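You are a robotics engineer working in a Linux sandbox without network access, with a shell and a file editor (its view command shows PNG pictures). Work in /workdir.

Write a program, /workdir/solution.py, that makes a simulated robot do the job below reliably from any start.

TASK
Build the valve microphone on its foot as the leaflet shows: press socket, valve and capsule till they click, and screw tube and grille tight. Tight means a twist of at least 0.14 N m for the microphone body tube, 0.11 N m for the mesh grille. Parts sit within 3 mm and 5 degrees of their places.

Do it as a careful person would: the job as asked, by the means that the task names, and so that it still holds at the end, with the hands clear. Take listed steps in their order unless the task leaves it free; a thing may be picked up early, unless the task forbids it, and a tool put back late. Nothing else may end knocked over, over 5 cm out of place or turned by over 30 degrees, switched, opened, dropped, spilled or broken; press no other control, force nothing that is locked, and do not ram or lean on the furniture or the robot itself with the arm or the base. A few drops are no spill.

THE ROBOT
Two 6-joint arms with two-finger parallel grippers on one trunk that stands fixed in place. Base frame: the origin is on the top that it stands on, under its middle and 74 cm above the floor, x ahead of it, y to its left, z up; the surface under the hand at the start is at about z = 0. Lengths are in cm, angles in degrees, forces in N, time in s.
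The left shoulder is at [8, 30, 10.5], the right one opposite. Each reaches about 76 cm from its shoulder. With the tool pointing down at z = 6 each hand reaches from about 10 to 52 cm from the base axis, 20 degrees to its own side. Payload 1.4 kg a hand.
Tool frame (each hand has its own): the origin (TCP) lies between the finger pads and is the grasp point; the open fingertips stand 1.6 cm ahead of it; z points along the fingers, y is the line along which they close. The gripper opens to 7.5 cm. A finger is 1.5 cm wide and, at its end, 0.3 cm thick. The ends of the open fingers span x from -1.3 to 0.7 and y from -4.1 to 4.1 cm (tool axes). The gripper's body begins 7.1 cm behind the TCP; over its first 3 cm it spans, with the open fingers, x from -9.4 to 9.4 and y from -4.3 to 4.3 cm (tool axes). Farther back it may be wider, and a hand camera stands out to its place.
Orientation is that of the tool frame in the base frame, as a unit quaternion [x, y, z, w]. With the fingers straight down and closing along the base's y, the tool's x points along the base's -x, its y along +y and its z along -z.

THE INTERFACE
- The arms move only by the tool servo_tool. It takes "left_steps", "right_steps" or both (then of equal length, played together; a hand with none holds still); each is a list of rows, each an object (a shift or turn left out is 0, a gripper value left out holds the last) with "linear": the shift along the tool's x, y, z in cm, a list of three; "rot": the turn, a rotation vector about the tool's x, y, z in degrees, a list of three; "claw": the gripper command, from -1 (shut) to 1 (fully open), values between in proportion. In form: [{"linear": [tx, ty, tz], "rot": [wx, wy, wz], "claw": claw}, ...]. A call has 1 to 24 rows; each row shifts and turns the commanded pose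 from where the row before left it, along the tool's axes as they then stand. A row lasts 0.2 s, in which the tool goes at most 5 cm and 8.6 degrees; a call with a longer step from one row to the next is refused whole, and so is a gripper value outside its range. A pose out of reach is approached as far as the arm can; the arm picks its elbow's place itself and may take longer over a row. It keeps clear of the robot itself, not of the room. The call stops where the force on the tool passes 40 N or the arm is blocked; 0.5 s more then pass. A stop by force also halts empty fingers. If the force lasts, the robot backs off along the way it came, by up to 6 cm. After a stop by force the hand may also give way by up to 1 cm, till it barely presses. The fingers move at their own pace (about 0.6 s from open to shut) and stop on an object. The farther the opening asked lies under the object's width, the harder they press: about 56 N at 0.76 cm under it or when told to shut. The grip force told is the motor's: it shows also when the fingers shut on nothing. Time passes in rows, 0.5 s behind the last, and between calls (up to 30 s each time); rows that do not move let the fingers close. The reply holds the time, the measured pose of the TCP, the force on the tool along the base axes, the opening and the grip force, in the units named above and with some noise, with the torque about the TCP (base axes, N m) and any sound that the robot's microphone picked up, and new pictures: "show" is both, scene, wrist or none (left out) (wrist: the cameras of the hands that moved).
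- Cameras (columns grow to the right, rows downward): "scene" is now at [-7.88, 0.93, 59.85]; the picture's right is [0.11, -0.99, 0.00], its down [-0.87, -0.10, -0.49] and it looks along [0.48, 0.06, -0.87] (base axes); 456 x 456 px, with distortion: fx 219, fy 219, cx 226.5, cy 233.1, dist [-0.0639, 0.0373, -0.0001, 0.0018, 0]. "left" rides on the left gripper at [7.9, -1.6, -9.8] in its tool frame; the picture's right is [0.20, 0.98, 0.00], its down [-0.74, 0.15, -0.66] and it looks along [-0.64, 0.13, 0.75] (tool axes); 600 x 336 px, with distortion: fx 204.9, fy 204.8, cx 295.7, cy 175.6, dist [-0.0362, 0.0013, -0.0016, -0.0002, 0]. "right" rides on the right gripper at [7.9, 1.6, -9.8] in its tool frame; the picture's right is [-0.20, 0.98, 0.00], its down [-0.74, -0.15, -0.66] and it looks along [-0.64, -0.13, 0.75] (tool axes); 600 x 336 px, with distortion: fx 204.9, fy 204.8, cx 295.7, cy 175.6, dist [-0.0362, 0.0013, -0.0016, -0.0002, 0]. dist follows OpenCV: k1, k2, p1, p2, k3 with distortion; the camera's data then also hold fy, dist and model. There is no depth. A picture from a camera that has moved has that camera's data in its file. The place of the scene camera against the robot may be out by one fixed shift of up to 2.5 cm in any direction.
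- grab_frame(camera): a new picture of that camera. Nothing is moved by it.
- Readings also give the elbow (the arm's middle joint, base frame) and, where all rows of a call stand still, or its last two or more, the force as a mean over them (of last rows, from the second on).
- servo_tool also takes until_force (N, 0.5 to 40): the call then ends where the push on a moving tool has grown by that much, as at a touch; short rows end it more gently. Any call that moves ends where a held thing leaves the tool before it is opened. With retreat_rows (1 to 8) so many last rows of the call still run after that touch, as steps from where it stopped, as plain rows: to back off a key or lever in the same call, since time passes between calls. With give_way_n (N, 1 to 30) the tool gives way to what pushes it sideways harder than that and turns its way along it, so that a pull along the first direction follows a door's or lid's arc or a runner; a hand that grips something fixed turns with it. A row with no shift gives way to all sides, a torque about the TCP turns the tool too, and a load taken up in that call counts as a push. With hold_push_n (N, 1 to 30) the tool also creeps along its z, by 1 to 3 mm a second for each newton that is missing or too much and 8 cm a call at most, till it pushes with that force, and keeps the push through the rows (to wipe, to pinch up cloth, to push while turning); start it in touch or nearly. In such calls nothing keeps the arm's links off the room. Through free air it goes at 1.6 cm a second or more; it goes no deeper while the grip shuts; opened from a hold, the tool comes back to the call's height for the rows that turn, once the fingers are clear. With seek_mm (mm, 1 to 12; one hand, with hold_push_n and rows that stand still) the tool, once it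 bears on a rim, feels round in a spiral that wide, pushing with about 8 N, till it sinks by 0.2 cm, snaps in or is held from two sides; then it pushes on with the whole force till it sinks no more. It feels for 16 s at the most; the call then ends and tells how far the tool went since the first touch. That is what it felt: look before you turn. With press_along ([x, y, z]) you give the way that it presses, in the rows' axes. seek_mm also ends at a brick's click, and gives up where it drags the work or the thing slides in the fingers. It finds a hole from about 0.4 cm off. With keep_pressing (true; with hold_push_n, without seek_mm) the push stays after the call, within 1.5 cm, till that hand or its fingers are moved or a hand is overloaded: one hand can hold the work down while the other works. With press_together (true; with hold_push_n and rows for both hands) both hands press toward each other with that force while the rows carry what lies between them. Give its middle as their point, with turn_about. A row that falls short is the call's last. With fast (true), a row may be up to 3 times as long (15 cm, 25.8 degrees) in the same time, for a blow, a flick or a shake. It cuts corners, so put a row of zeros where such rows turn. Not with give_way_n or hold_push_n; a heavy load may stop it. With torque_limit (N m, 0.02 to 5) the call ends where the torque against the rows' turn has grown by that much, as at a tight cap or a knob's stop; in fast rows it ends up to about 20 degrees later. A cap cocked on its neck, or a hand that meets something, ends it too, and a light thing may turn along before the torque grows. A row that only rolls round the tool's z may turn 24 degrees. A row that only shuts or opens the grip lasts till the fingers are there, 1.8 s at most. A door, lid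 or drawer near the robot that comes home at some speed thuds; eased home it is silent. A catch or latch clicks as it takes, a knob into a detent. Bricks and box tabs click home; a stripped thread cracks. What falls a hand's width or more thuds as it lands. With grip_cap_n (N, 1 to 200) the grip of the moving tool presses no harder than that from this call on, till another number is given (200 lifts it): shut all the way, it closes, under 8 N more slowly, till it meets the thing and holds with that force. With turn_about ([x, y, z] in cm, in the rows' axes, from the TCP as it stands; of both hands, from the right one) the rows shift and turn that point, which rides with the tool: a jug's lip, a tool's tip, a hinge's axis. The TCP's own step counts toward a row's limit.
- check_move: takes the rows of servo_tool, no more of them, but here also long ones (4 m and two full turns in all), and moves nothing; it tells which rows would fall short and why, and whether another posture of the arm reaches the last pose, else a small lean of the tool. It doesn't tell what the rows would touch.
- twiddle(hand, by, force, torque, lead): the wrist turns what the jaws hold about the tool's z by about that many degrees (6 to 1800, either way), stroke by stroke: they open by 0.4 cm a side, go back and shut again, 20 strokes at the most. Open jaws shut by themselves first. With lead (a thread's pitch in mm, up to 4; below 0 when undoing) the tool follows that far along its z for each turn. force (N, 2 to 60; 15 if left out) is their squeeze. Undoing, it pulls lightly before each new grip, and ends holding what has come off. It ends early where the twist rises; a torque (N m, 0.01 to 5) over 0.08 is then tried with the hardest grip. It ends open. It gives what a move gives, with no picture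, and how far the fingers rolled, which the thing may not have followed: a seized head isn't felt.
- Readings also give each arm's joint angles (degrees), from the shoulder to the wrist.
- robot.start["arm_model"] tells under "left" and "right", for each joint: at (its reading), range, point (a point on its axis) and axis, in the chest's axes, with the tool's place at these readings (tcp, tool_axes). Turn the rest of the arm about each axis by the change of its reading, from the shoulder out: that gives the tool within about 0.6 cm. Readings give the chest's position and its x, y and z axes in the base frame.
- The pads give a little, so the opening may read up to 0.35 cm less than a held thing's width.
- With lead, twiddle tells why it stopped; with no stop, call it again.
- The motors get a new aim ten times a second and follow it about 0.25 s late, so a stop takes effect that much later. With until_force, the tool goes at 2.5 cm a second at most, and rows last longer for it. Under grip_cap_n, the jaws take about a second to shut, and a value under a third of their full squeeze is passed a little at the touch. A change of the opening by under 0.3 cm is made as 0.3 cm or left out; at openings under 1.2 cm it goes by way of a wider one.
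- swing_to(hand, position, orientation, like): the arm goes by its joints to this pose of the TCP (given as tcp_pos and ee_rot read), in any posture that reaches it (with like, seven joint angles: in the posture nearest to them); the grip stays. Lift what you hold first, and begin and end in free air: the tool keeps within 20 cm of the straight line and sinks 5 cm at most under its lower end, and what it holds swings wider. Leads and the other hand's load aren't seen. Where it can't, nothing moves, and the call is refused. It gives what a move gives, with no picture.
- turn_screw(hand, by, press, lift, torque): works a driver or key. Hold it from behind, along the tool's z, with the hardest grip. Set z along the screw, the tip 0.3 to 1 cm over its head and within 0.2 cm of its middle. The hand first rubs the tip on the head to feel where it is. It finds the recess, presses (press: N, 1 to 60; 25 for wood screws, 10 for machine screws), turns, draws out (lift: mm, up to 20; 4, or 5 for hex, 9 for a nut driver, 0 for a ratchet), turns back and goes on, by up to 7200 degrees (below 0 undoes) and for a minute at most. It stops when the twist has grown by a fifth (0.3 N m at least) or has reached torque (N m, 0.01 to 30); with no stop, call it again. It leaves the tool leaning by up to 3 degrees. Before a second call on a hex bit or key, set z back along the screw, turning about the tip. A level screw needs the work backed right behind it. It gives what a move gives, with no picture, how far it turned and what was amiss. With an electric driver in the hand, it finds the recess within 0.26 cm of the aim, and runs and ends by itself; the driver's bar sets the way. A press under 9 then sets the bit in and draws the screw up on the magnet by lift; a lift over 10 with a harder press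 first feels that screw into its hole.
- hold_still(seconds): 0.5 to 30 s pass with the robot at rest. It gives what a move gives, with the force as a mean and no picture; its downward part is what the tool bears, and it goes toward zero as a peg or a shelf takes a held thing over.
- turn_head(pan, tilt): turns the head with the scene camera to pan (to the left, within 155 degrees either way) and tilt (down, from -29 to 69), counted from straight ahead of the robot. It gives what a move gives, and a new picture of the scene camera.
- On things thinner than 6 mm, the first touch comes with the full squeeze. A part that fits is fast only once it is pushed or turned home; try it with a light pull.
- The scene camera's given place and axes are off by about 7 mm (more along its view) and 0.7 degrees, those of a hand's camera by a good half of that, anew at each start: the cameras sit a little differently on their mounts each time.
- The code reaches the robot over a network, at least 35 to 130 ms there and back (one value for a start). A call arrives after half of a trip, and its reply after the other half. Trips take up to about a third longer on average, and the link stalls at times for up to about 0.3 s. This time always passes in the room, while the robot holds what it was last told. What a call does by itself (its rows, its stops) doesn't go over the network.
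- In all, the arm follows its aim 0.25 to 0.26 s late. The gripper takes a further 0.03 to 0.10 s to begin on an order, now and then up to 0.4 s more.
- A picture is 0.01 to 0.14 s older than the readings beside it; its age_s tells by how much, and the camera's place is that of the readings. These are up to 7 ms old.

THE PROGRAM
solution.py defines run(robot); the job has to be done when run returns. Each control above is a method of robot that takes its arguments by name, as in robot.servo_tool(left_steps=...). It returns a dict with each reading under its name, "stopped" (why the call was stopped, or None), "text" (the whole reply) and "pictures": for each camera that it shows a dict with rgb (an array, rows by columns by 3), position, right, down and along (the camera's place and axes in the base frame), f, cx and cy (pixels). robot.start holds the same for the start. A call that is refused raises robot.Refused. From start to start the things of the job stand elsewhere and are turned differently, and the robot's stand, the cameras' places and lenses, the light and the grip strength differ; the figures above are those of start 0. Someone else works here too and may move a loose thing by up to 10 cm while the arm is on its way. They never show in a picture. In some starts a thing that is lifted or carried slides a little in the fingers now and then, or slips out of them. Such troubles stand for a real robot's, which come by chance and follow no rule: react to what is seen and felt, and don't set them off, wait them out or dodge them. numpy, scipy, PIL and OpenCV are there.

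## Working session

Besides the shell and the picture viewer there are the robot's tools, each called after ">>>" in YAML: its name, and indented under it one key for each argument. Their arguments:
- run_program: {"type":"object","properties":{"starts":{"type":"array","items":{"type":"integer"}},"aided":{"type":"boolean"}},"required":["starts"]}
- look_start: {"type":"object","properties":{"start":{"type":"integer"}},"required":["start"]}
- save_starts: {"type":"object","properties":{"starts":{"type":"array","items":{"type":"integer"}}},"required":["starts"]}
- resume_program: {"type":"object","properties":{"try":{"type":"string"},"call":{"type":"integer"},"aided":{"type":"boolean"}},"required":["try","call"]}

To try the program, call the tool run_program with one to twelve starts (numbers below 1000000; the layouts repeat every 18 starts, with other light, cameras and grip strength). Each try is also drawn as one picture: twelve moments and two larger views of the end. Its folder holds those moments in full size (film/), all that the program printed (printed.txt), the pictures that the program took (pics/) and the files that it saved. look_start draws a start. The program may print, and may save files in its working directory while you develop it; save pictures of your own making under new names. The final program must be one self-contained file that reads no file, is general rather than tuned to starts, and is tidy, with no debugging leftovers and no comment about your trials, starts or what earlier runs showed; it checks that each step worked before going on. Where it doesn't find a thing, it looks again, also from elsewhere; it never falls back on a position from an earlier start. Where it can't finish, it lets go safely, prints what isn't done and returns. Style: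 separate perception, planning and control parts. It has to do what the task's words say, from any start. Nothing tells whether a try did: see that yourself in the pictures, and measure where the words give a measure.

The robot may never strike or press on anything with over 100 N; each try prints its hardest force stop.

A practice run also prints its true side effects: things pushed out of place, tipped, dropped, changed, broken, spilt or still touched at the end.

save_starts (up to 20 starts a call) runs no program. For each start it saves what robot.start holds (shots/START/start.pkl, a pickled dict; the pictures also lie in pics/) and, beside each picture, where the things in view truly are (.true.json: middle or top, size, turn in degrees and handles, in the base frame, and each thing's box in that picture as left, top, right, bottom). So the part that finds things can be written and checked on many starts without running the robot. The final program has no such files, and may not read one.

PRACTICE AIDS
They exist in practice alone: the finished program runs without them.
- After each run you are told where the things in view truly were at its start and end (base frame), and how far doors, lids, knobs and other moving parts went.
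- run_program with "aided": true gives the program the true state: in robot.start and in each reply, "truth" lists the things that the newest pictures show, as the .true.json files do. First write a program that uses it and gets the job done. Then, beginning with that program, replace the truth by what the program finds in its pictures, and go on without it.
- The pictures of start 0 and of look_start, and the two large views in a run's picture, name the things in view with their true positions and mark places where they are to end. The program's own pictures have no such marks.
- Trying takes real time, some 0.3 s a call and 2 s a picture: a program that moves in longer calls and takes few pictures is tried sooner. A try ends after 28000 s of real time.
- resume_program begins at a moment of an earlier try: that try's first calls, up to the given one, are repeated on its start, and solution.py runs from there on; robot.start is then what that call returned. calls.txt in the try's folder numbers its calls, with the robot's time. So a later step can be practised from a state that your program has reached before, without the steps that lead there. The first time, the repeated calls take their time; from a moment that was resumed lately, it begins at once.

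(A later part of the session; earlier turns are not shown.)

```bash
cd /workdir/dev/src && cat h_job.py
```

```text
# ======================================================================================================
# Control: moving about and looking
# ======================================================================================================

GAP = 0.3


class Mover:
    """Moves the hands through the scene, and keeps the scene up to date by looking."""

    def __init__(self, robot):
        self.body = Body(robot)
        self.hands = self.body.hands
        self.scene = Scene(self.hands)
        self.rng = np.random.default_rng(0)

    def room(self, hand, **options):
        load = self.scene.load_of(hand)
        return Room(self.scene, hand, hand.width, load and load_points(load), **options)

    def over_foot(self, part):
        """Whether the part is in line with the foot, and no higher than where it arrives."""
        if not self.scene.foot.known:
            return False
        offset, height, tilt = self.scene.on_foot(part)
        return offset < 1.0 and tilt < 12 and height < max(part.fit.mouths) + ARRIVAL + 1

    def on_axis(self, part):
        """Whether the part stands true on the foot's axis, or is too far on to be anywhere else."""
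        offset, height, tilt = self.scene.on_foot(part)
        return self.over_foot(part) and (offset < 0.45 and tilt < 7 or height < min(part.fit.mouths) - 2)

    def in_line(self, part):
        """Whether a held part is over the foot, and the arm can lead it up and down the axis from how it stands."""
        hand, heights = part.bearer, (part.fit.seat, max(part.fit.mouths) + 2 * GAP)
        tools = [aligned(hand.T, part.local, apply(self.scene.foot.T, Z * height), Z) for height in heights]
        return self.over_foot(part) and hand.arm.inverse(tools, hand.posture)[1].min() > 0

    def withdraw(self, hand, height=0):
        """Takes the hand, with what it holds, into free air."""
        load = self.scene.load_of(hand)
        if load and self.over_foot(load):
            with contextlib.suppress(Trouble):
                hand.glide(shifted(hand.T, Z * (max(load.fit.mouths) + ARRIVAL - self.scene.on_foot(load).height)), 0.5)
        hand.glide(hand.T @ self.room(hand).way_out(hand.posture, height), 0.5, tries=1)

    def go(self, hand, posture, high=False):
        """Takes a free way to the posture; if high, one that passes over the parts wherever they may be."""
        hand.watching = False
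        self.withdraw(hand, KIT_HEIGHT * high)
        way = self.room(hand, high=high).route(hand.posture, posture, self.rng)
        if way is None:
            raise Trouble(f"the {hand.name} arm finds no free way")
        hand.travel(way)

    def park(self, hand):
        if np.abs(hand.posture - PARKED).max() > 3:
            self.go(hand, PARKED, high=True)

    def hover(self, part, place, height, tolerance, **options):
        """Brings a held part in line with the place, so high above it."""
        hand = part.bearer
        hand.glide(aligned(hand.T, part.local, place[:3, 3] + Z * height, place[:3, 2]), tolerance, **options)

    def check_hold(self, hand):
        load = self.scene.load_of(hand)
        if load and load.fit.grip and hand.width < load.fit.width - 0.9:
            load.lose()
            raise Trouble(f"the {load.name} has slipped out of the fingers")

    def look(self, hand, closely=None):
        """Looks with the hand's camera, and the other's if it watches. A change that bears on the step ends it."""
        shots = self.body.shoot(hand, *[hand.other] * hand.other.watching)
        self.check_hold(hand)
        for part in self.scene.look(shots, closely):
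            place = part.middle if part.known else part.last_seen
            if not part.held and (part in (closely, self.scene.foot) or norm(place - hand.T[:3, 3]) < 20):
                raise Trouble(f"the {part.name} is not where it was")

    def watch(self, part):
        """Brings the free hand to watch from the side how a held part goes on, if it can get there."""
        hand = part.bearer.other
        posture = None if hand.watching else view_from_beside(self.scene, part, self.rng)
        if posture is not None:
            with contextlib.suppress(Trouble):
                self.go(hand, posture, high=True)
                hand.watching = True

    def view_spots(self, hands, spots, wanted):
        """Takes the picture that shows most of the wanted spots, and marks these as less wanted."""
        options = [(hand, *view_from_above(self.scene, hand, spots, wanted, self.rng)) for hand in hands]
        hand, posture, shown = max(options, key=lambda option: option[2] @ wanted)
        if posture is None:
            raise Trouble("no hand can be brought to look")
        self.park(hand.other)
        self.go(hand, posture, high=True)
        wanted *= 1 - 0.8 * shown
        return self.body.shoot(hand)

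    def survey(self):
        """Finds the board, learns the errors of the arms and cameras, and finds the parts."""
        scene = self.scene
        shots = self.body.shoot() + self.body.shoot(*self.hands)
        if not scene.find_board(shots[0]):
            raise Trouble("the kit board is not to be seen")
        for hand in self.hands:
            hand.travel([hand.posture, RAISED])
        spots = apply(scene.board, [(x, y, 2.5) for x in range(-18, 13, 2) for y in range(-34, 35, 2)])
        wanted = np.ones(len(spots))
        for hand, _ in itertools.product(self.hands, range(3)):
            shots += self.view_spots([hand], spots, wanted)
        self.park(self.hands[-1])
        shots += self.body.shoot()
        scene.calibrate(shots)
        scene.seek([scene.canvas_of(shot) for shot in shots])

    def inspect(self, part):
        """Looks at a part from one more place."""
        spots = part.middle + self.rng.normal(size=(8, 3)) * [3, 3, 0]
        self.scene.look(self.view_spots(self.hands, spots, np.ones(len(spots))), closely=part)

    def find(self, part):
        """Looks for a lost part from the head and from several places, first where it was last seen."""
        scene, canvases = self.scene, []
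        spots = apply(scene.board, [(x, y, 2.5) for x in range(-28, 15, 2) for y in range(-50, 41, 2)])
        spots = spots[scene.on_table(spots)]
        wanted = np.exp(-0.5 * (norm((spots - part.last_seen)[:, :2]) / 7) ** 2) + 0.02
        free = [hand for hand in self.hands if not scene.load_of(hand)]
        for attempt in range(int(part is not scene.foot), 10):
            scene.look(self.view_spots(free, spots, wanted) if attempt % 4 else self.body.shoot())
            canvases += scene.canvases
            scene.seek(canvases[-4:])
            if part.known:
                return
        part.given_up = True
        raise Trouble(f"the {part.name} cannot be found")


# ======================================================================================================
# Control: taking parts and putting them on
# ======================================================================================================

SOFT_SQUEEZE = 0.4
TURNING_GRIP = 20
LET_GO = np.array([0.1, 0.1, 0.2, 2, 2, 0])


class Fitter(Mover):
    """The steps of the work. Each one ends in Trouble if it does not work out."""

    def __init__(self, robot):
        super().__init__(robot)
        self.planner = Planner(self.scene, self.rng)

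    def close_in(self, hold):
        """Brings the fingers to a hold, in stages, looking at the part anew at each."""
        if hold is None:
            raise Trouble("no hand can reach the part")
        hand, part = hold.hand, hold.part
        self.planner.misses[part, hand] += 1
        self.park(hand.other)
        self.withdraw(hand)
        hand.set_opening(hold.opening)
        out = self.room(hand).way_out(hold.posture)
        self.go(hand, hand.arm.inverse(hand.arm.forward(hold.posture) @ out, hold.posture)[0][0])
        self.look(hand, closely=part)
        for share in (1, 0.35, 0):
            tool = part.T @ inv(hold.grasp)
            target = nudged(tool, share * difference(tool @ out, tool))
            if self.room(hand, leave_out=[part]).clearance(hand.postures_for(target))[0] < -0.05:
                raise Trouble(f"there is no room to get at the {part.name}")
            hand.glide(target, 0.1 + 0.2 * share)
            self.look(hand)
        hand.glide(part.T @ inv(hold.grasp), 0.15)

    def grip(self, hand, part, force):
        if force:
            hand.shut(force)
        else:
            hand.set_opening(part.fit.width - SOFT_SQUEEZE)
            hand.wait()
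        if not -0.6 < hand.width - part.fit.width < 0.3:
            raise Trouble(f"the fingers have not closed on the {part.name} as they should")
        self.planner.misses[part, hand] = 0

    def take(self, hold):
        hand, part = hold.hand, hold.part
        self.close_in(hold)
        self.grip(hand, part, part.fit.grip)
        part.put(centred(part, inv(hand.T) @ part.T), hand, IN_HAND)
        hand.glide(shifted(hand.T, Z * LIFT), 0.5, tries=2)
        self.look(hand, closely=part)

    def carry(self, part, goal):
        hand = part.bearer
        score, posture = self.planner.arrival(part, hand, part.local, goal)
        if score == -np.inf:
            raise Trouble(f"the {part.name} cannot be put down as it is held")
        self.park(hand.other)
        self.go(hand, posture)

    def new_clicks(self):
        """How many more parts have been heard to click home than are noted as done."""
        return self.body.clicks - sum(part.done and part.fit.clicks for part in self.scene.parts.values())

    def heed_clicks(self):
        """Notes the next part as home if it has clicked, and the last one as loose if it has popped out again."""
        part = self.scene.next_part()
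        done = [other for other in self.scene.parts.values() if other.done]
        if self.new_clicks() > 0 and part and part.fit.clicks and not part.held:
            self.scene.fix(part)
        elif self.new_clicks() < 0 and done[-1].fit.clicks:
            done[-1].put(done[-1].T, None, LET_GO)
            done[-1].done = False
        elif self.new_clicks() < 0:
            print("A part that is built in was heard to come loose.")
            self.body.clicks += 1

    def let_go(self, hand, part):
        hand.set_opening(opening_for(part, 1.3))
        self.heed_clicks()
        self.withdraw(hand)
        self.look(hand)

    def lay_down(self, part, goal):
        hand = part.bearer
        self.carry(part, goal)
        for height in (1.0, 0.0):
            self.look(hand)
            self.hover(part, goal, height, 0.12)
        part.put(goal, None, np.array([0.4, 0.4, 0.04, 0.4, 0.4, 5 * is_lying(goal)]))
        self.let_go(hand, part)

    def set_down(self, part):
        """Lowers a held part straight down till it meets something, and lets it go there."""
        hand = part.bearer
        postures, reach = hand.arm.inverse([shifted(hand.T, -Z * depth) for depth in np.arange(0, 40, 0.3)], hand.posture)
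        free = (reach > 0) & (self.room(hand).clearance(postures) > 0)
        hand.follow(postures[:max(np.argmin(free), 1)])
        part.put(part.T, None, 3 * LET_GO)
        self.let_go(hand, part)

    def line_up(self, part, mouth, tolerance, offset):
        """Brings the held part just over a mouth, looking and correcting till it would pass in."""
        hand = part.bearer
        for attempt in range(7):
            self.look(hand, closely=None if attempt else part)
            axis, point = shifted(self.scene.foot.T, offset), part.T[:3, 3]
            goal, tilt = axis[:3, 3] + Z * mouth, self.scene.on_foot(part).tilt
            miss, height = norm(hand.miss(point, goal)), point[2] - goal[2]
            if miss < tolerance * (1 + attempt / 4) and GAP / 3 < height < 2 * GAP and tilt < 1.5 + attempt / 3:
                return
            if not 0 < height < 3 * GAP or miss > 0.4 or tilt > 1.5:
                self.hover(part, axis, mouth + 1.3 * GAP, 0.15)
            hand.aim(part.local, goal, GAP, 0.7 * tolerance)
        raise Trouble(f"the {part.name} cannot be lined up")

    def bear_down(self, part, offset, depth, force):
        """Leads the held part so much lower along the foot's axis, leaning on it with the force. Tells how far it went."""
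        hand, before = part.bearer, self.scene.on_foot(part).height
        position = self.scene.foot.T[:3, 3] + offset + Z * (before - depth)
        hand.lean(aligned(hand.T, part.local, position, Z), -Z * force, part.T[:3, 3])
        self.check_hold(hand)
        return before - self.scene.on_foot(part).height

    def check_entered(self, part):
        self.look(part.bearer)
        highest = part.fit.rest + max((min(part.fit.mouths) - part.fit.rest) / 2, 0.1) + 0.1
        if not self.on_axis(part) or self.scene.on_foot(part).height > highest:
            raise Trouble(f"the {part.name} has not gone in")

    def press_till_click(self, forces, press):
        """Presses with one force after another, and with one more after the click, so that the part is fully home."""
        with contextlib.suppress(Stopped):
            for force in forces:
                clicked = self.new_clicks() > 0
                press(force)
                if clicked:
                    return

    def insert(self, part, offset):
        """Lowers the held part onto what is built and presses it if it is to click. Lets go only if it has gone in."""
        hand, fit, scene = part.bearer, part.fit, self.scene
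        self.watch(part)
        for mouth, tolerance in fit.mouths.items():
            if scene.on_foot(part).height > mouth - 0.5 or mouth == min(fit.mouths):
                self.line_up(part, mouth, tolerance, offset)
                hand.drop_by(part.T[:3, 3], scene.on_foot(part).height - mouth + GAP, free=False)
        if scene.on_foot(part).height > fit.rest + 1.5:
            self.hover(part, shifted(scene.foot.T, offset), fit.rest + GAP, 0.15, tries=1, free=False)
        while scene.on_foot(part).height > fit.rest + 0.05:
            if self.bear_down(part, offset, min(scene.on_foot(part).height - fit.rest, 0.5), 3) < 0.1:
                break
        hand.relax(2 * fit.clicks)
        self.check_entered(part)
        if fit.clicks:
            self.press_till_click(np.linspace(8, fit.press, 8), lambda force: self.bear_down(part, offset, 0, force))
            hand.relax(4)
            hand.relax()
            if self.new_clicks() <= 0:
                self.check_entered(part)
        part.put(part.T, None, LET_GO)
        part.sense = 0.0
        self.let_go(hand, part)

    def press_home(self, part):
        """Presses a part that stands loose in its place with the fingertips."""
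        hold = self.planner.push(part)
        self.close_in(hold)
        hand, start = hold.hand, hold.hand.T
        tips = apply(hold.grasp, Z * (part.fit.crown[0] + 0.6))
        travel = 0.6 + self.scene.on_foot(part).height - part.fit.seat

        def press(force):
            depth = min(start[2, 3] - hand.T[2, 3] + 0.5, travel)
            hand.lean(shifted(start, -Z * depth), -Z * force, apply(hand.T, tips))

        self.press_till_click(np.r_[[3] * int(travel / 0.4 + 1), np.linspace(6, part.fit.press + 5, 8)], press)
        hand.relax()
        hand.glide(start, 0.3, tries=2)
        part.put(pose(part.T[:3, 3] - Z * (travel - 0.6) / 2), None, 1.5 * LET_GO)
        self.heed_clicks()
        self.withdraw(hand)
        self.look(hand, closely=part)

    def twist(self, hand, axis, turn, limit, free_torques):
        """Turns what the fingers hold about the upright axis, in steps, till the torque has grown by the limit."""
        start, done, extra = hand.T, 0, 0
        while done < turn and extra < limit:
            step = min(4 if extra > 0.08 else 8, turn - done)
            targets = [turned_about(start, axis, -Z * angle) for angle in done + step * np.array([0.5, 1])]
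            hand.follow(hand.postures_for(targets), free=False)
            done, extra = done + step, hand.torque[2] - np.median(free_torques)
            if extra < 0.1 or len(free_torques) < 10:
                free_torques.append(hand.torque[2])
        hand.relax()
        return done, extra >= limit

    def screw(self, part):
        """Screws a part down stroke by stroke, till two strokes in a row find it tight at its seat."""
        hold, turn = self.planner.stroke(part)
        self.close_in(hold)
        hand, total, tight, free_torques = hold.hand, 0, 0, [0.1]
        while tight < 2:
            if total > 1900:
                raise Trouble(f"the {part.name} does not come tight")
            self.grip(hand, part, TURNING_GRIP + max(total - 1200, 0) / 40)
            done, resisted = self.twist(hand, part.middle, turn, part.fit.twist + 0.12, free_torques)
            total, tight = total + done, (tight + 1) * resisted
            hand.set_opening(hold.opening)
            angles = np.linspace(0, done, int(done / 6) + 2)[1:]
            hand.follow(hand.postures_for([turned_about(hand.T, part.middle, Z * angle) for angle in angles]))
            part.put(part.T, None, LET_GO / 2)
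            self.look(hand)
            hand.glide(part.T @ inv(hold.grasp), 0.1)
        if self.scene.on_foot(part).height > part.fit.seat + 0.25:
            raise Trouble(f"the {part.name} binds before it is home")


# ======================================================================================================
# The job
# ======================================================================================================

MOST_STEPS = 30
SURE_SENSE = 2.5


class Job(Fitter):
    """Decides the next step from what is known, so that it can go on from wherever a mishap has left things."""

    def __init__(self, robot):
        super().__init__(robot)
        self.tried = {part: collections.Counter() for part in self.scene.parts.values()}

    def build(self):
        for part in iter(self.scene.next_part, None):
            tried = self.tried[part]
            tried["steps"] += 1
            if tried["steps"] > MOST_STEPS:
                raise Trouble(f"the {part.name} would not go on")
            self.planner.chance = 0.02 * tried["troubles"]
            try:
                self.advance(part, tried)
            except Trouble as trouble:
                if not tried[str(trouble)]:
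                    print(f"While fitting the {part.name}: {trouble}.")
                tried.update(["troubles", str(trouble)])
                self.recover()
            self.heed_clicks()

    def advance(self, part, tried):
        """Takes one step toward getting the part home."""
        scene, fit = self.scene, part.fit
        load = next((other for other in scene.parts.values() if other.held), None)
        lost = [other for other in scene.lost() if other in (part, scene.foot) or not (load or other.given_up)]
        if lost:
            return self.find(lost[0])
        if part.name == "valve" and not load and part.sense < SURE_SENSE and tried["looks"] < 3 + 2 * tried["insertions"]:
            tried["looks"] += 1
            return self.inspect(part)
        if load is part and tried["insertions"] >= 4 * (tried["new holds"] + 1):
            tried["new holds"] += 1
            return self.transfer(self.planner.stow(part))
        if load is part and self.in_line(part):
            offset = 0.1 * np.sqrt(max(tried["insertions"] - 1, 0)) * heading(137.5 * tried["insertions"])
            tried["insertions"] += 1
            return self.insert(part, offset)
        if not load and self.on_axis(part):
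            _, height, tilt = scene.on_foot(part)
            if fit.twist and height < fit.rest + 0.2:
                self.screw(part)
                return scene.fix(part)
            if not (fit.twist or fit.clicks) and height < fit.seat + 0.2 and tilt < 2.2 + 0.6 * tried["presses"]:
                return scene.fix(part)
            if fit.press and height < min(fit.mouths) + 0.1 and tried["presses"] < tried["insertions"] + 1:
                tried["presses"] += 1
                return self.press_home(part)
        plan = self.planner.stow(load, part) if load and load is not part else self.planner.fetch(part)
        if not (plan or load):
            self.inspect(part)
        return self.transfer(plan)

    def transfer(self, plan):
        if plan is None:
            raise Trouble("no hand can take it to its place")
        part = plan.hold.part
        if not part.held:
            self.take(plan.hold)
        if plan.goal is not None:
            self.lay_down(part, plan.goal)
        elif not self.in_line(part):
            self.carry(part, None)

    def recover(self):
        """Takes the strain out of the arms and opens the fingers that hold nothing that they should."""
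        for hand in self.hands:
            with contextlib.suppress(Trouble):
                self.check_hold(hand)
            if hand.squeeze > 4 and not self.scene.load_of(hand):
                with contextlib.suppress(Trouble):
                    hand.relax()
                hand.set_opening(hand.width + 1.4)

    def finish(self):
        """Lays down whatever is still held, in a free place if it can, and takes the hands clear."""
        for hand, attempt in itertools.product(self.hands, range(5)):
            with contextlib.suppress(Trouble):
                self.recover()
                load = self.scene.load_of(hand)
                if load and attempt < 3:
                    self.transfer(self.planner.stow(load))
                elif load:
                    self.set_down(load)
                self.park(hand)


def run(robot):
    job = Job(robot)
    try:
        job.survey()
        job.build()
    except Trouble as trouble:
        left = ", ".join(name for name in FITS if not job.scene.parts[name].done)
        print(f"Stopped: {trouble}. Not done: {left}.")
    job.finish()
```

```bash
cd /workdir/dev/src && cat e_find.py e_scene.py
```

```text
# ======================================================================================================
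# Perception: searching for a part
# ======================================================================================================

TILTS = np.array([along(0 * Z, axis) for axis in [Z, -Z] + [heading(angle) for angle in range(0, 360, 15)]])
IN_HAND = np.array([0.2, 0.03, 0.2, 0.5, 4, 0.5])
ON_FOOT = np.array([0.2, 0.2, 0.3, 4, 4, 0])
PROPPED = np.array([0.5, 0.5, 0.5, 10, 10, 10])
CLEAR_EDGES = 0.42
PLACES_TRIED = 6


def is_lying(T):
    return bool(abs(T[2, 2]) < 0.6)


class Find(collections.namedtuple("Find", "score colour edges share local doubt")):
    """A pose for a part: how well colours and edges bear it out, and how much of it is in sight."""

    @property
    def sure(self):
        return self.share > 0.2 and self.edges > 0.27 and self.colour > (0.4 if self.edges < CLEAR_EDGES else 0.1)

    @property
    def likely(self):
        return self.sure or (self.colour > 0.1 and self.edges > 0.35) or (self.colour > 0.6 and self.edges > 0.22)

    @property
    def refuted(self):
        return self.share > 0.3 and (self.edges < 0.14 or (self.colour < -0.05 and self.edges < 0.38))


def best_of(finds):
    return max(finds, key=lambda find: (find.sure, find.score), default=None)


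class Search:
    """Looks for one part in some canvases: first by colour over many poses, then by the edges of the best few."""

    def __init__(self, scene, part, canvases, frame=np.eye(4)):
        self.scene, self.part, self.solid, self.canvases, self.frame = scene, part, part.solid, canvases, frame
        self.half = Z * self.solid.length / 2
        self.extent = max(self.solid.radius, self.half[2]) + 0.5
        self.rng = np.random.default_rng(0)

    def weigh(self, poses, fineness):
        spacing = np.sqrt(self.solid.radius * self.solid.length) / fineness
        poses = self.frame @ poses @ self.part.squash
        return np.array([canvas.weigh(self.part.name, poses, spacing) for canvas in self.canvases])

    def judge(self, local, doubt, edges, expected=False):
        """Where the part is expected, clear edges outweigh its colour, since its bright metal may mirror anything."""
        each = self.weigh(local[None], 6)[..., 0]
        total, share = Weights(*each.sum(0)), (each[:, 2] / each[:, 3].clip(1e-9)).max()
        colour = 0.5 if self.part.held and self.solid.inside else total.evidence / max(total.most, 1e-9)
        if expected or self.part.held:
            colour = max(colour, 2 * (edges - 0.35))
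        T = self.frame @ local
        unusual = 0.5 * (T[2, 2] < -0.6) + 0.2 * (is_lying(T) and self.part.name not in ("tube", "valve"))
        sight = np.sqrt(total.seen / (2 * self.solid.radius * self.solid.length))
        return Find((3 * colour + 10 * (edges - 0.25) - unusual) * sight, colour, edges, share, local, doubt)

    def fit(self, local, doubt, expected=False):
        guess = Guess(local, self.part.spread(local, doubt), Guess(self.frame))
        item = Item(self.solid, guess, self.part.squash)
        sightings = [(canvas.view, item, canvas.blockers(self.part.name)) for canvas in self.canvases]
        edges = adjust(sightings, (6, 3, 2, 2))[item][0]
        find = self.judge(guess.local, doubt, edges, expected)
        return find._replace(score=find.score - 0.02 * guess.steps @ guess.steps)

    def _with_twins(self, finds):
        """Adds the first and the best find of a long or lying part, a little farther along and the other way round."""
        name, twins = self.part.name, []
        bases = [find for find in finds if is_lying(self.frame @ find.local) or name in ("tube", "valve")]
        for base in bases[:1] + [best_of(bases)] * (best_of(bases) is not best_of(bases[:1])):
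            moves = [pose(Z * shift) for shift in (-0.6, 0.6)]
            if not self.part.held or (is_lying(self.frame @ base.local) and name not in ("transformer", "valve")):
                moves += [pose(Z * shift) @ self.solid.reversed for shift in (-1.2, -0.6, 0, 0.6, 1.2)]
            twins += [self.fit(base.local @ move, base.doubt) for move in moves]
        return finds + twins

    def in_hand(self, local):
        """The best pose between the fingers for a part that may have slid there, most likely downward."""
        down, spread = -self.frame[2, :3] * [1, 0, 1], self.part.spread(local, np.ones(6))
        twists = self.rng.normal(size=(300, 6)) * [0.6, 0, 0.7, 0, 10, 0] @ spread.T
        poses = np.array([nudged(local, twist) for twist in twists])
        ranked = poses[np.argsort(-self.weigh(poses, 4).sum(0)[0])[[0, 1, 4]]]
        slid = [shifted(local, down * slide) for slide in (0, 0.5, 1, 1.5, 2, -0.6, -1.2)]
        finds = self._with_twins([self.fit(start, IN_HAND) for start in [*slid, *ranked]])
        _, low, high = max(self.solid.bulk)
        core = np.outer(np.linspace(low, high, 12), Z)
        return best_of([find for find in finds if PAD.distance(apply(find.local, core) * [1, 0, 1]).min() < 0.1])

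    def at_rest(self, around, within, believed=()):
        """The best resting pose within so much of a place, or None."""
        spots, finds = self._spots(around, within), []
        if len(spots):
            poses = self._resting(spots)
            scores = np.where(self._free(poses), self.weigh(poses, 1.8).sum(0)[0], -np.inf)
            for share, candidates in self._candidates(poses, scores):
                if share < 0.6 and any(find.sure for find in finds):
                    break
                finds += [self.fit(T, self._doubt(T)) for T in map(self._polished, candidates)]
        on_foot = [self.fit(T, ON_FOOT, expected=True) for T in self.scene.places_on_foot(self.part)]
        best = best_of(on_foot + self._with_twins([self.fit(T, self._doubt(T)) for T in believed] + finds))
        if best and best.edges < CLEAR_EDGES and best.colour > 0 and not self.solid.inside:
            propped = [self.fit(T, PROPPED) for T in self._propped(apply(best.local, self.half))]
            return best_of([best] + [find._replace(score=find.score - 1) for find in propped if find.edges > CLEAR_EDGES])
        return best

    def _propped(self, middle):
        """The best few of many poses at any slant near a place, for a part that leans on something."""
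        poses, turns = np.tile(np.eye(4), (1200, 1, 1)), Rotation.random(1200, self.rng).as_matrix()
        middles = middle + np.outer(self.rng.uniform(-1.5, 4, 1200), unit(self.canvases[-1].view.eye - middle))
        for spread in (0.4, 0.15, 0.06):
            shifts, tilts = self.rng.normal(size=(2, 1200, 3)) * spread
            middles, turns = middles + shifts * self.extent, rot(tilts * 60) @ turns
            poses[:, :3, :3], poses[:, :3, 3] = turns, middles - turns @ self.half
            ranked = np.argsort(-np.where(self._free(poses), self.weigh(poses, 2).sum(0)[0], -np.inf))
            middles, turns = middles[ranked[:60].repeat(20)], turns[ranked[:60].repeat(20)]
        chosen = []
        for T in poses[ranked[:400]]:
            if len(chosen) < 8 and all(angle_between(T[:3, 2], other[:3, 2]) > 25 for other in chosen):
                chosen.append(T)
        return chosen + [T @ self.solid.reversed for T in chosen]

    def _spots(self, around, within):
        """The few patches of places whose colour in the canvases speaks most for the part."""
        step = min(self.solid.radius / 2.5, 1.2)
        spots = around * [1, 1, 0] + np.mgrid[-within:within:step, -within:within:step, :1].reshape(3, -1).T
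        spots = spots[self.scene.on_table(spots) & (norm((spots - around)[:, :2]) < within)]
        on_board = apply(inv(self.scene.board), spots) + Z
        spots = spots[(LEAFLET.distance(on_board) > 0) & (BESIDE_BOARD.distance(on_board) > -3)]
        votes = []
        for height in (min(self.solid.radius, self.half[2]), self.half[2]):
            points = spots + Z * (self.scene.ground(spots, self.part) + height)[:, None]
            votes.append(sum(canvas.evidence(self.part.name, points, self.solid.colours)[0]
                             * np.minimum(30 / norm(points - canvas.view.eye), 2) for canvas in self.canvases))
        votes, patches = np.max(votes, axis=0), []
        spots = spots[np.argsort(-votes)[:(votes > 0).sum()]]
        while len(spots) and len(patches) < PLACES_TRIED:
            near = norm(spots - spots[0]) < self.extent
            patches.append(spots[near][:45])
            spots = spots[~near]
        return np.concatenate(patches or [spots])

    def _settled(self, poses, middles):
        """The poses with their middles over these places, let down till they rest on something."""
        rim = np.array([heading(angle) for angle in range(0, 360, 15)])
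        hull = [Z * height + rim * radius for radius, low, high in self.solid.bulk for height in (low, high)]
        poses = poses.copy()
        poses[:, :3, 3] = middles - poses[:, :3, :3] @ self.half
        points = carried(poses, np.vstack(hull + [0 * Z]))
        poses[:, 2, 3] += (self.scene.ground(points, self.part) - points[..., 2]).max(1)
        return poses

    def _resting(self, spots):
        """The ways in which the part may rest at these places: standing, lying, or leaning over the board's edge."""
        tilts = {"foot": TILTS[:1], "transformer": np.delete(TILTS, 1, 0)}.get(self.part.name, TILTS)
        poses, middles = [np.tile(tilts, (len(spots), 1, 1))], [np.repeat(spots, len(tilts), 0)]
        on_board = apply(inv(self.scene.board), spots)
        for axis, lean in itertools.product((0, 1), (10, 20)):
            near = np.abs(np.abs(on_board[:, axis]) - BOARD_HALF[axis]) < self.solid.radius
            outward = np.sign(on_board[near, axis, None]) * self.scene.board[:3, axis]
            poses.append(np.reshape([along(0 * Z, Z + way * np.tan(np.radians(lean))) for way in outward], (-1, 4, 4)))
            middles.append(spots[near])
        return self._settled(np.concatenate(poses), np.concatenate(middles))

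    def _free(self, poses):
        middles, free = carried(poses, self.half[None])[:, 0], np.ones(len(poses), bool)
        for other in self.scene.standing():
            if self.part not in (other, other.bearer):
                free &= np.all([cylinder_distance(middles, *cylinder) > 0.1 for cylinder in other.cylinders()], axis=0)
        return free

    def _candidates(self, poses, scores):
        """Place by place: its score as a share of the best, and its best poses that stand, lean or lie either way."""
        middles, axes = carried(poses, self.half[None])[:, 0], poses[:, :3, 2]
        best, up = max(scores.max(), 0), axes[:, 2]
        for _ in range(PLACES_TRIED):
            if scores.max() <= 0.15 * best:
                return
            here = norm(middles - middles[scores.argmax()]) < self.extent
            lying, good = here & (np.abs(up) < 0.6), scores > 0.4 * scores.max()
            way = axes @ axes[np.where(lying, scores, -np.inf).argmax()]
            kinds = (here & (up > 0.999), here & (up > 0.6) & (up < 0.999), here & (up < -0.6),
                     lying & (way > 0.7), lying & (way < -0.7), lying & (np.abs(way) < 0.7))
            yield scores.max() / best, [poses[kind][scores[kind].argmax()] for kind in kinds if (kind & good).any()]
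            scores = np.where(here, -np.inf, scores)

    def _polished(self, T):
        """The best of some resting poses close to this one."""
        for spread in (1.0, 0.4):
            shifts, turns = self.rng.normal(size=(2, 30, 3)) * spread * (np.arange(30)[:, None] > 0)
            poses = np.array([pose(rotation=rot(turn * Z * 7 * is_lying(T))) @ T for turn in turns])
            poses = self._settled(poses, apply(T, self.half) + shifts * min(self.solid.radius / 4, 0.6))
            T = poses[self.weigh(poses, 3).sum(0)[0].argmax()]
        return T

    def _doubt(self, T):
        """How far a resting pose may be off, along and about the scene's axes."""
        rim = apply(T, self.half) + (self.solid.radius + 0.3) * np.array([X, Y, -X, -Y])
        flat = np.ptp(self.scene.ground(np.vstack([rim, apply(T, [0 * Z, 2 * self.half])]), self.part)) == 0
        tilt = 0.4 if flat else 6
        return np.array([0.4, 0.4, 0.04 if flat else 0.3, tilt, tilt, 8 * is_lying(T)])
# ======================================================================================================
# Perception: where the board, the parts and the hands are
# ======================================================================================================

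LARGEST_FIRST = ("foot", "tube", "foam", "grille", "socket", "capsule", "transformer", "valve")
UNREST_IN_HAND = np.array([0.05, 0.01, 0.05, 0.1, 0.7, 0.1])

Standing = collections.namedtuple("Standing", "offset height tilt")


def camera_pose(picture):
    axes = np.column_stack([picture["right"], picture["down"], picture["along"]])
    return pose(picture["position"], nearest_rotation(axes))


def bulk_of(arm, posture, width):
    """An arm and its fingers as they hide things from a camera that they do not carry."""
    middles, radii = arm.balls(posture)
    return [Balls(middles[0], radii + 0.8), Fingers(Guess(arm.forward(posture)), width, 0.25)]


class Shot:
    """A picture, the hand that took it if the head did not, and how the hands stood."""

    def __init__(self, hand, picture, hands):
        self.hand, self.picture = hand, picture
        self.stances = {hand: (hand.posture, hand.width) for hand in hands}


class Part:
    """A part of the kit. Its pose is kept in the frame of its bearer: a hand, the foot, or else the scene.

    The valve's sense is the log odds that it is the way round that its pose says.
    """

    def __init__(self, name):
        self.name, self.solid, self.fit, self.done, self.edges = name, SOLIDS[name], FITS.get(name), False, 0
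        self.local = self.bearer = self.covariance = self.unrest = self.last_seen = None
        self.given_up, self.sense = False, 0.0

    @property
    def held(self):
        return self.bearer is not None and not isinstance(self.bearer, Part)

    @property
    def known(self):
        return self.bearer.known if isinstance(self.bearer, Part) else self.local is not None

    @property
    def T(self):
        return self.bearer.T @ self.local if self.bearer else self.local

    @property
    def middle(self):
        return apply(self.T, Z * self.solid.length / 2)

    @property
    def squash(self):
        """How the fingers narrow the foam while they hold it, in its own axes."""
        squash = np.eye(4)
        if self.name == "foam" and self.held:
            squash[:3, :3] -= np.outer(*[self.local[1, :3]] * 2) * max(1 - self.bearer.width / 2 / self.solid.radius, 0)
        return squash

    def spread(self, local, sigmas):
        """Twists of so much along and about the bearer's axes, turning about the part's middle."""
        twists = np.eye(6)
        twists[:3, 3:] = np.radians(cross_matrix(local[:3, 2] * self.solid.length / 2))
        return twists * sigmas

    def put(self, local, bearer, doubt, unrest=None):
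        """Sets the pose, how far off it may be, and how far it may change from one look to the next."""
        if self.local is not None and bearer is self.bearer:
            local = pose(local[:3, 3], rot(turn_between(self.local[:3, 2], local[:3, 2])) @ self.local[:3, :3])
        self.local, self.bearer, self.edges = local, bearer, 0
        if unrest is None:
            unrest = UNREST_IN_HAND if self.held else np.divide(doubt, 6)
        self.covariance, self.unrest = (s @ s.T for s in (self.spread(local, doubt), self.spread(local, unrest)))

    def found(self, find):
        """Takes over a find. A valve that has barely moved is taken to be the same way round as before."""
        local = find.local
        if self.name == "valve" and self.known and not self.held:
            alike = local[:3, 2] @ self.T[:3, 2]
            if abs(alike) < 0.8 or norm(apply(local, Z * VALVE_MIDDLE) - self.middle) > 3:
                self.sense = 0.0
            elif alike < 0:
                local = local @ VALVE_REVERSED
        self.put(local, self.bearer if self.held else None, find.doubt)

    def lose(self):
        self.last_seen, self.local, self.bearer, self.sense = self.middle, None, None, 0.0

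    def cylinders(self):
        T = self.T
        return [(apply(T, Z * low), T[:3, 2], radius, high - low) for radius, low, high in self.solid.bulk]


class Scene:
    """What is known of the work place. Its frame is fixed to the board as the head's camera first shows it."""

    def __init__(self, hands):
        self.hands = hands
        self.parts = {name: Part(name) for name in SOLIDS}
        self.foot = self.parts["foot"]
        self.board, self.origin, self.head_error = pose(), np.zeros(3), np.zeros(6)
        self.canvases = []

    def standing(self):
        """The parts whose place is known and that are in no hand."""
        return [part for part in self.parts.values() if part.known and not part.held]

    def lost(self):
        return [self.parts[name] for name in LARGEST_FIRST if self.parts[name].local is None]

    def next_part(self):
        return next((self.parts[name] for name in FITS if not self.parts[name].done), None)

    def load_of(self, hand):
        return next((part for part in self.parts.values() if part.bearer is hand), None)

    def on_table(self, points):
        """Whether the points lie over the table, in front of the robot's own feet."""
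        x, y = np.moveaxis((points - self.origin)[..., :2], -1, 0)
        inside = (np.abs(apply(inv(self.board), points)[..., :2]) < TABLE_HALF).all(-1)
        return inside & (x > np.select([np.abs(y) < 7, np.abs(y) > 18], [6.5, 11.5], 0))

    def ground(self, points, part):
        """The height of what the part would rest on under each point: the table, the board or the foot."""
        heights = BOARD_TOP * (np.abs(apply(inv(self.board), points))[..., :2] < BOARD_HALF[:2]).all(-1)
        if part is self.foot or not self.foot.known:
            return heights
        radii, tops = self.foot.solid.corners[:1:-1].T
        top = np.interp(norm((points - self.foot.T[:3, 3])[..., :2]), radii, tops, right=-9)
        return np.maximum(heights, top + self.foot.T[2, 3])

    def places_on_foot(self, part):
        """Where the part would be if it is the next to go on and has landed on what is built."""
        if not self.foot.known or part is not self.next_part():
            return []
        return [self.foot.T @ pose(Z * height) for height in sorted({part.fit.seat, part.fit.rest, min(part.fit.mouths)})]

    def on_foot(self, part):
        """How the part stands to the foot: how far beside its axis, how high and how tilted."""
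        T = inv(self.foot.T) @ part.T
        return Standing(norm(T[:2, 3]), T[2, 3], angle_between(T[:3, 2], Z))

    def fix(self, part):
        """Notes that the part is home on the foot."""
        part.put(pose(Z * part.fit.seat), self.foot, np.array([0.04, 0.04, 0.08, 0.3, 0.3, 0]), np.zeros(6))
        part.done = True

    def find_board(self, shot):
        camera = Guess(camera_pose(shot.picture), np.diag([0.05, 0.05, 1.6, 0.7, 0.7, 0.05]))
        view = self._view(shot, camera)
        xs, ys = np.arange(0, 60, 0.5), np.arange(-55, 65, 0.5)
        ground = np.stack([*np.meshgrid(xs, ys, indexing="ij"), np.full((len(xs), len(ys)), BOARD_TOP)], -1)
        hue = blueness(view.colours(view.project(ground)))
        hidden = np.any([thing.hides(ground.reshape(-1, 3), view.eye) for thing in view.blockers], axis=0)
        seen = view.shows(ground) & ~hidden.reshape(hue.shape)
        votes = np.tanh(14 * (hue - np.percentile(hue[seen], 90) + 0.13)) * seen
        tried = []
        for yaw in range(-16, 17, 2):
            patch = np.stack([*np.mgrid[-20:20.1:0.5, -38:38.1:0.5]], -1) @ rot([0, 0, yaw])[:2, :2]
            sums = cv2.filter2D(votes, -1, (np.abs(patch) < FELT_HALF[:2]).all(-1).astype(float),
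                                borderType=cv2.BORDER_CONSTANT)
            tried.append((sums.max(), yaw, ground.reshape(-1, 3)[sums.argmax()] * [1, 1, 0]))
        score, yaw, middle = max(tried, key=lambda entry: entry[0])
        felt = Felt(Guess(pose(middle, rot([0, 0, yaw])), np.diag([2.0, 2, 0, 0, 0, 3])))
        support = adjust([(view, felt, view.blockers)], (14, 8, 4, 2))[felt][0]
        self.board, self.head_error = felt.guess.T, camera.spread @ camera.steps
        return support > 0.25

    def calibrate(self, shots):
        """Learns where each hand's camera sits from its fingers, then each arm's errors from the felt's outline."""
        for hand in self.hands:
            own = [shot for shot in shots if shot.hand is hand]
            self._find_mount(hand, own)
            hand.arm.covariance[12:18, 12:18] += np.diag([1.6, 1.6, 0, 0, 0, 0.9]) ** 2
            for shot in own:
                self.locate(shot)
        shifts = [hand.arm.forward(hand.arm.home) - hand.motors.forward(hand.arm.home) for hand in self.hands]
        self.origin = np.mean(shifts, axis=0)[:3, 3] * [1, 1, 0]

    @staticmethod
    def _find_mount(hand, shots):
        spread = np.kron(np.eye(2), hand.mount[:3, :3]) @ np.diag([0.25, 0.25, 0.5, 0.25, 0.25, 0.25])
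        tried = []
        for start in ((0, 0, 0), (0, 0, 1.5), (0, 0, -1.5), (0, 1.5, 0), (0, -1.5, 0), (1.5, 0, 0), (-1.5, 0, 0)):
            mount = Guess(hand.mount, spread)
            mount.move_to(np.r_[start, 0, 0, 0])
            sightings = [(View(shot.picture, mount), Fingers(Guess(pose()), shot.stances[hand][1]), []) for shot in shots]
            tried.append((sum(suit for suit, _ in adjust(sightings, (14, 8, 4, 2)).values()), mount.T))
        hand.mount = max(tried, key=lambda entry: entry[0])[1]

    def _view(self, shot, camera):
        """The view of a shot, with the robot's own parts as what may hide things."""
        view = View(shot.picture, camera)
        view.blockers = []
        for hand, (posture, width) in shot.stances.items():
            view.blockers += [Fingers(camera.parent, width)] if hand is shot.hand else bulk_of(hand.arm, posture, width)
        return view

    def view(self, shot, drift=0.1):
        """The view of a shot as the arm's errors, or the head's, are known now. The joints may have drifted since."""
        hand = shot.hand
        if hand is None:
            camera = nudged(camera_pose(shot.picture), self.head_error)
            return self._view(shot, Guess(camera, np.diag([3, 3, 3, 3, 3, 3]) * drift))
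        posture = shot.stances[hand][0]
        root = root_of(hand.arm.covariance + np.diag(np.r_[[drift] * 6, [0] * 12, [drift / 5] * 3, [0] * 3]) ** 2)
        tool = Guess(hand.arm.forward(posture), hand.arm.error_twists(posture) @ root)
        tool.root = root
        return self._view(shot, Guess(hand.mount, FIXED, tool))

    def landmarks(self):
        return [Felt(Guess(self.board)), Item(RING, Guess(self.board @ pose(RING_PLACE)))]

    def locate(self, shot):
        """Learns the arm's errors from the felt's outline alone, starting from several guesses."""
        tried, rng = [], np.random.default_rng(0)
        for attempt in range(8):
            view, felt = self.view(shot), Felt(Guess(self.board))
            tool = view.guess.parent
            doubt = np.sqrt(np.trace(tool.covariance[3:, 3:]))
            tool.move_to(rng.normal(size=len(tool.steps)) * (attempt > 0))
            suit, amount = adjust([(view, felt, view.blockers)], (40, 25, 14, 8, 4, 2) if doubt > 1.5 else (14, 8, 4, 2))[felt]
            tried.append((suit * amount - tool.steps @ tool.steps, tool))
            if suit > 0.5 and amount > 100:
                break
        score, tool = max(tried, key=lambda entry: entry[0])
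        if score > 25:
            self._learn(shot.hand.arm, tool)
        return score

    @staticmethod
    def _learn(arm, tool):
        arm.set_errors(arm.errors + tool.root @ tool.steps)
        arm.covariance = tool.root @ tool.doubt @ tool.root.T

    def _fit(self, shots, reaches):
        """Fits cameras and known parts to shots of one moment. Gives the views, and each part's item and support."""
        views, items = [self.view(shot) for shot in shots], {}
        guesses = {hand: Guess(hand.arm.forward(posture), np.diag([0.2, 0.2, 0.2, 0.6, 0.6, 0.6]))
                   for hand, (posture, _) in shots[0].stances.items()}
        guesses.update({shot.hand: view.guess.parent for shot, view in zip(shots, views)})
        guesses[None] = None
        for part in self.parts.values():
            if part.known:
                guesses[part] = Guess(part.local, root_of(part.covariance + part.unrest), guesses[part.bearer])
                items[part] = Item(part.solid, guesses[part], part.squash)
        things = self.landmarks() + list(items.values())
        support = adjust([(view, item, view.blockers + things[2:]) for view in views for item in things], reaches)
        self.canvases = [Canvas(view, self) for view in views]
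        for canvas in self.canvases:
            for name, item in zip(["ring"] + [part.name for part in items], things[1:]):
                canvas.add(name, item)
        return views, items, {part: support[item][0] for part, item in items.items()}

    def canvas_of(self, shot):
        self._fit([shot], (4, 2))
        return self.canvases[0]

    def seek(self, canvases):
        """Searches the canvases for the lost parts. A doubtful find is kept as the place to look at more closely."""
        for part in self.lost():
            find = Search(self, part, canvases).at_rest(self.board[:3, 3], 60)
            if find and find.sure:
                part.found(find)
                for canvas in canvases:
                    canvas.add(part.name, Item(part.solid, Guess(part.T)))
                self._orient(part, canvases)
            elif part.last_seen is None:
                part.last_seen = (find.local if find else self.board)[:3, 3]

    @staticmethod
    def _orient(part, canvases):
        """Adds up what the canvases tell of the valve's way round. Turns it if they speak against it, and says so."""
        if part.name != "valve" or not part.known or part.held or part.done:
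            return False
        part.sense = min(part.sense + sum(dome_odds(canvas, part.T) for canvas in canvases), 12)
        if part.sense > -1:
            return False
        part.sense = -part.sense
        part.put(part.local @ VALVE_REVERSED, None, np.array([0.3, 0.3, 0.1, 2, 2, 3]))
        return True

    def _check(self, part, item, edges, closely):
        """Checks that a part is where it was fitted, and searches for it if in doubt. Tells whether it has changed."""
        search = Search(self, part, self.canvases, item.guess.parent.T if part.held else pose())
        here = search.judge(item.guess.local if part.held else item.guess.T, None, edges, expected=True)
        steady = here.likely and not (part.held and edges < 0.8 * part.edges)
        if here.share < 0.3 or (steady and not closely):
            return False
        if part.held:
            find = search.in_hand(part.local)
        else:
            find = search.at_rest(item.middle, 3 if here.likely else 13, [item.guess.T])
        lead = 2.0 if part.held and len(self.canvases) == 1 else 0.6
        if find and (find.sure or (part.held and not find.refuted)) and find.score > 1.05 * here.score + lead:
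            part.found(find)
            return True
        if here.refuted and not (part.held and part.fit.grip):
            part.lose()
            return True
        return False

    def look(self, shots, closely=None):
        """Corrects the arms' errors and the parts' poses by shots of one moment. Returns the parts that have moved."""
        (views, items, support), changed = self._fit(shots, (8, 4, 2, 2)), []
        for part in (self.parts[name] for name in LARGEST_FIRST):
            if not part.known or part.done or (part.held and part.bearer is not shots[0].hand):
                continue
            large = any(part.solid.radius * view.focal[0] > 6.5 * norm(part.middle - view.eye) for view in views)
            before = part.T
            if large and self._check(part, items[part], support[part], part is closely):
                if not part.known or norm(apply(part.T - before, [0 * Z, Z * part.solid.length])).max() > 1.2:
                    changed.append(part)
                views, items, support = self._fit(shots, (8, 4, 2, 2))
        if shots[0].hand:
            for shot, view in zip(shots, views):
                self._learn(shot.hand.arm, view.guess.parent)
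            for part, item in items.items():
                part.local, part.covariance, part.edges = item.guess.local, item.guess.covariance, support[part]
        return changed + [part for part in items if self._orient(part, self.canvases)]
```

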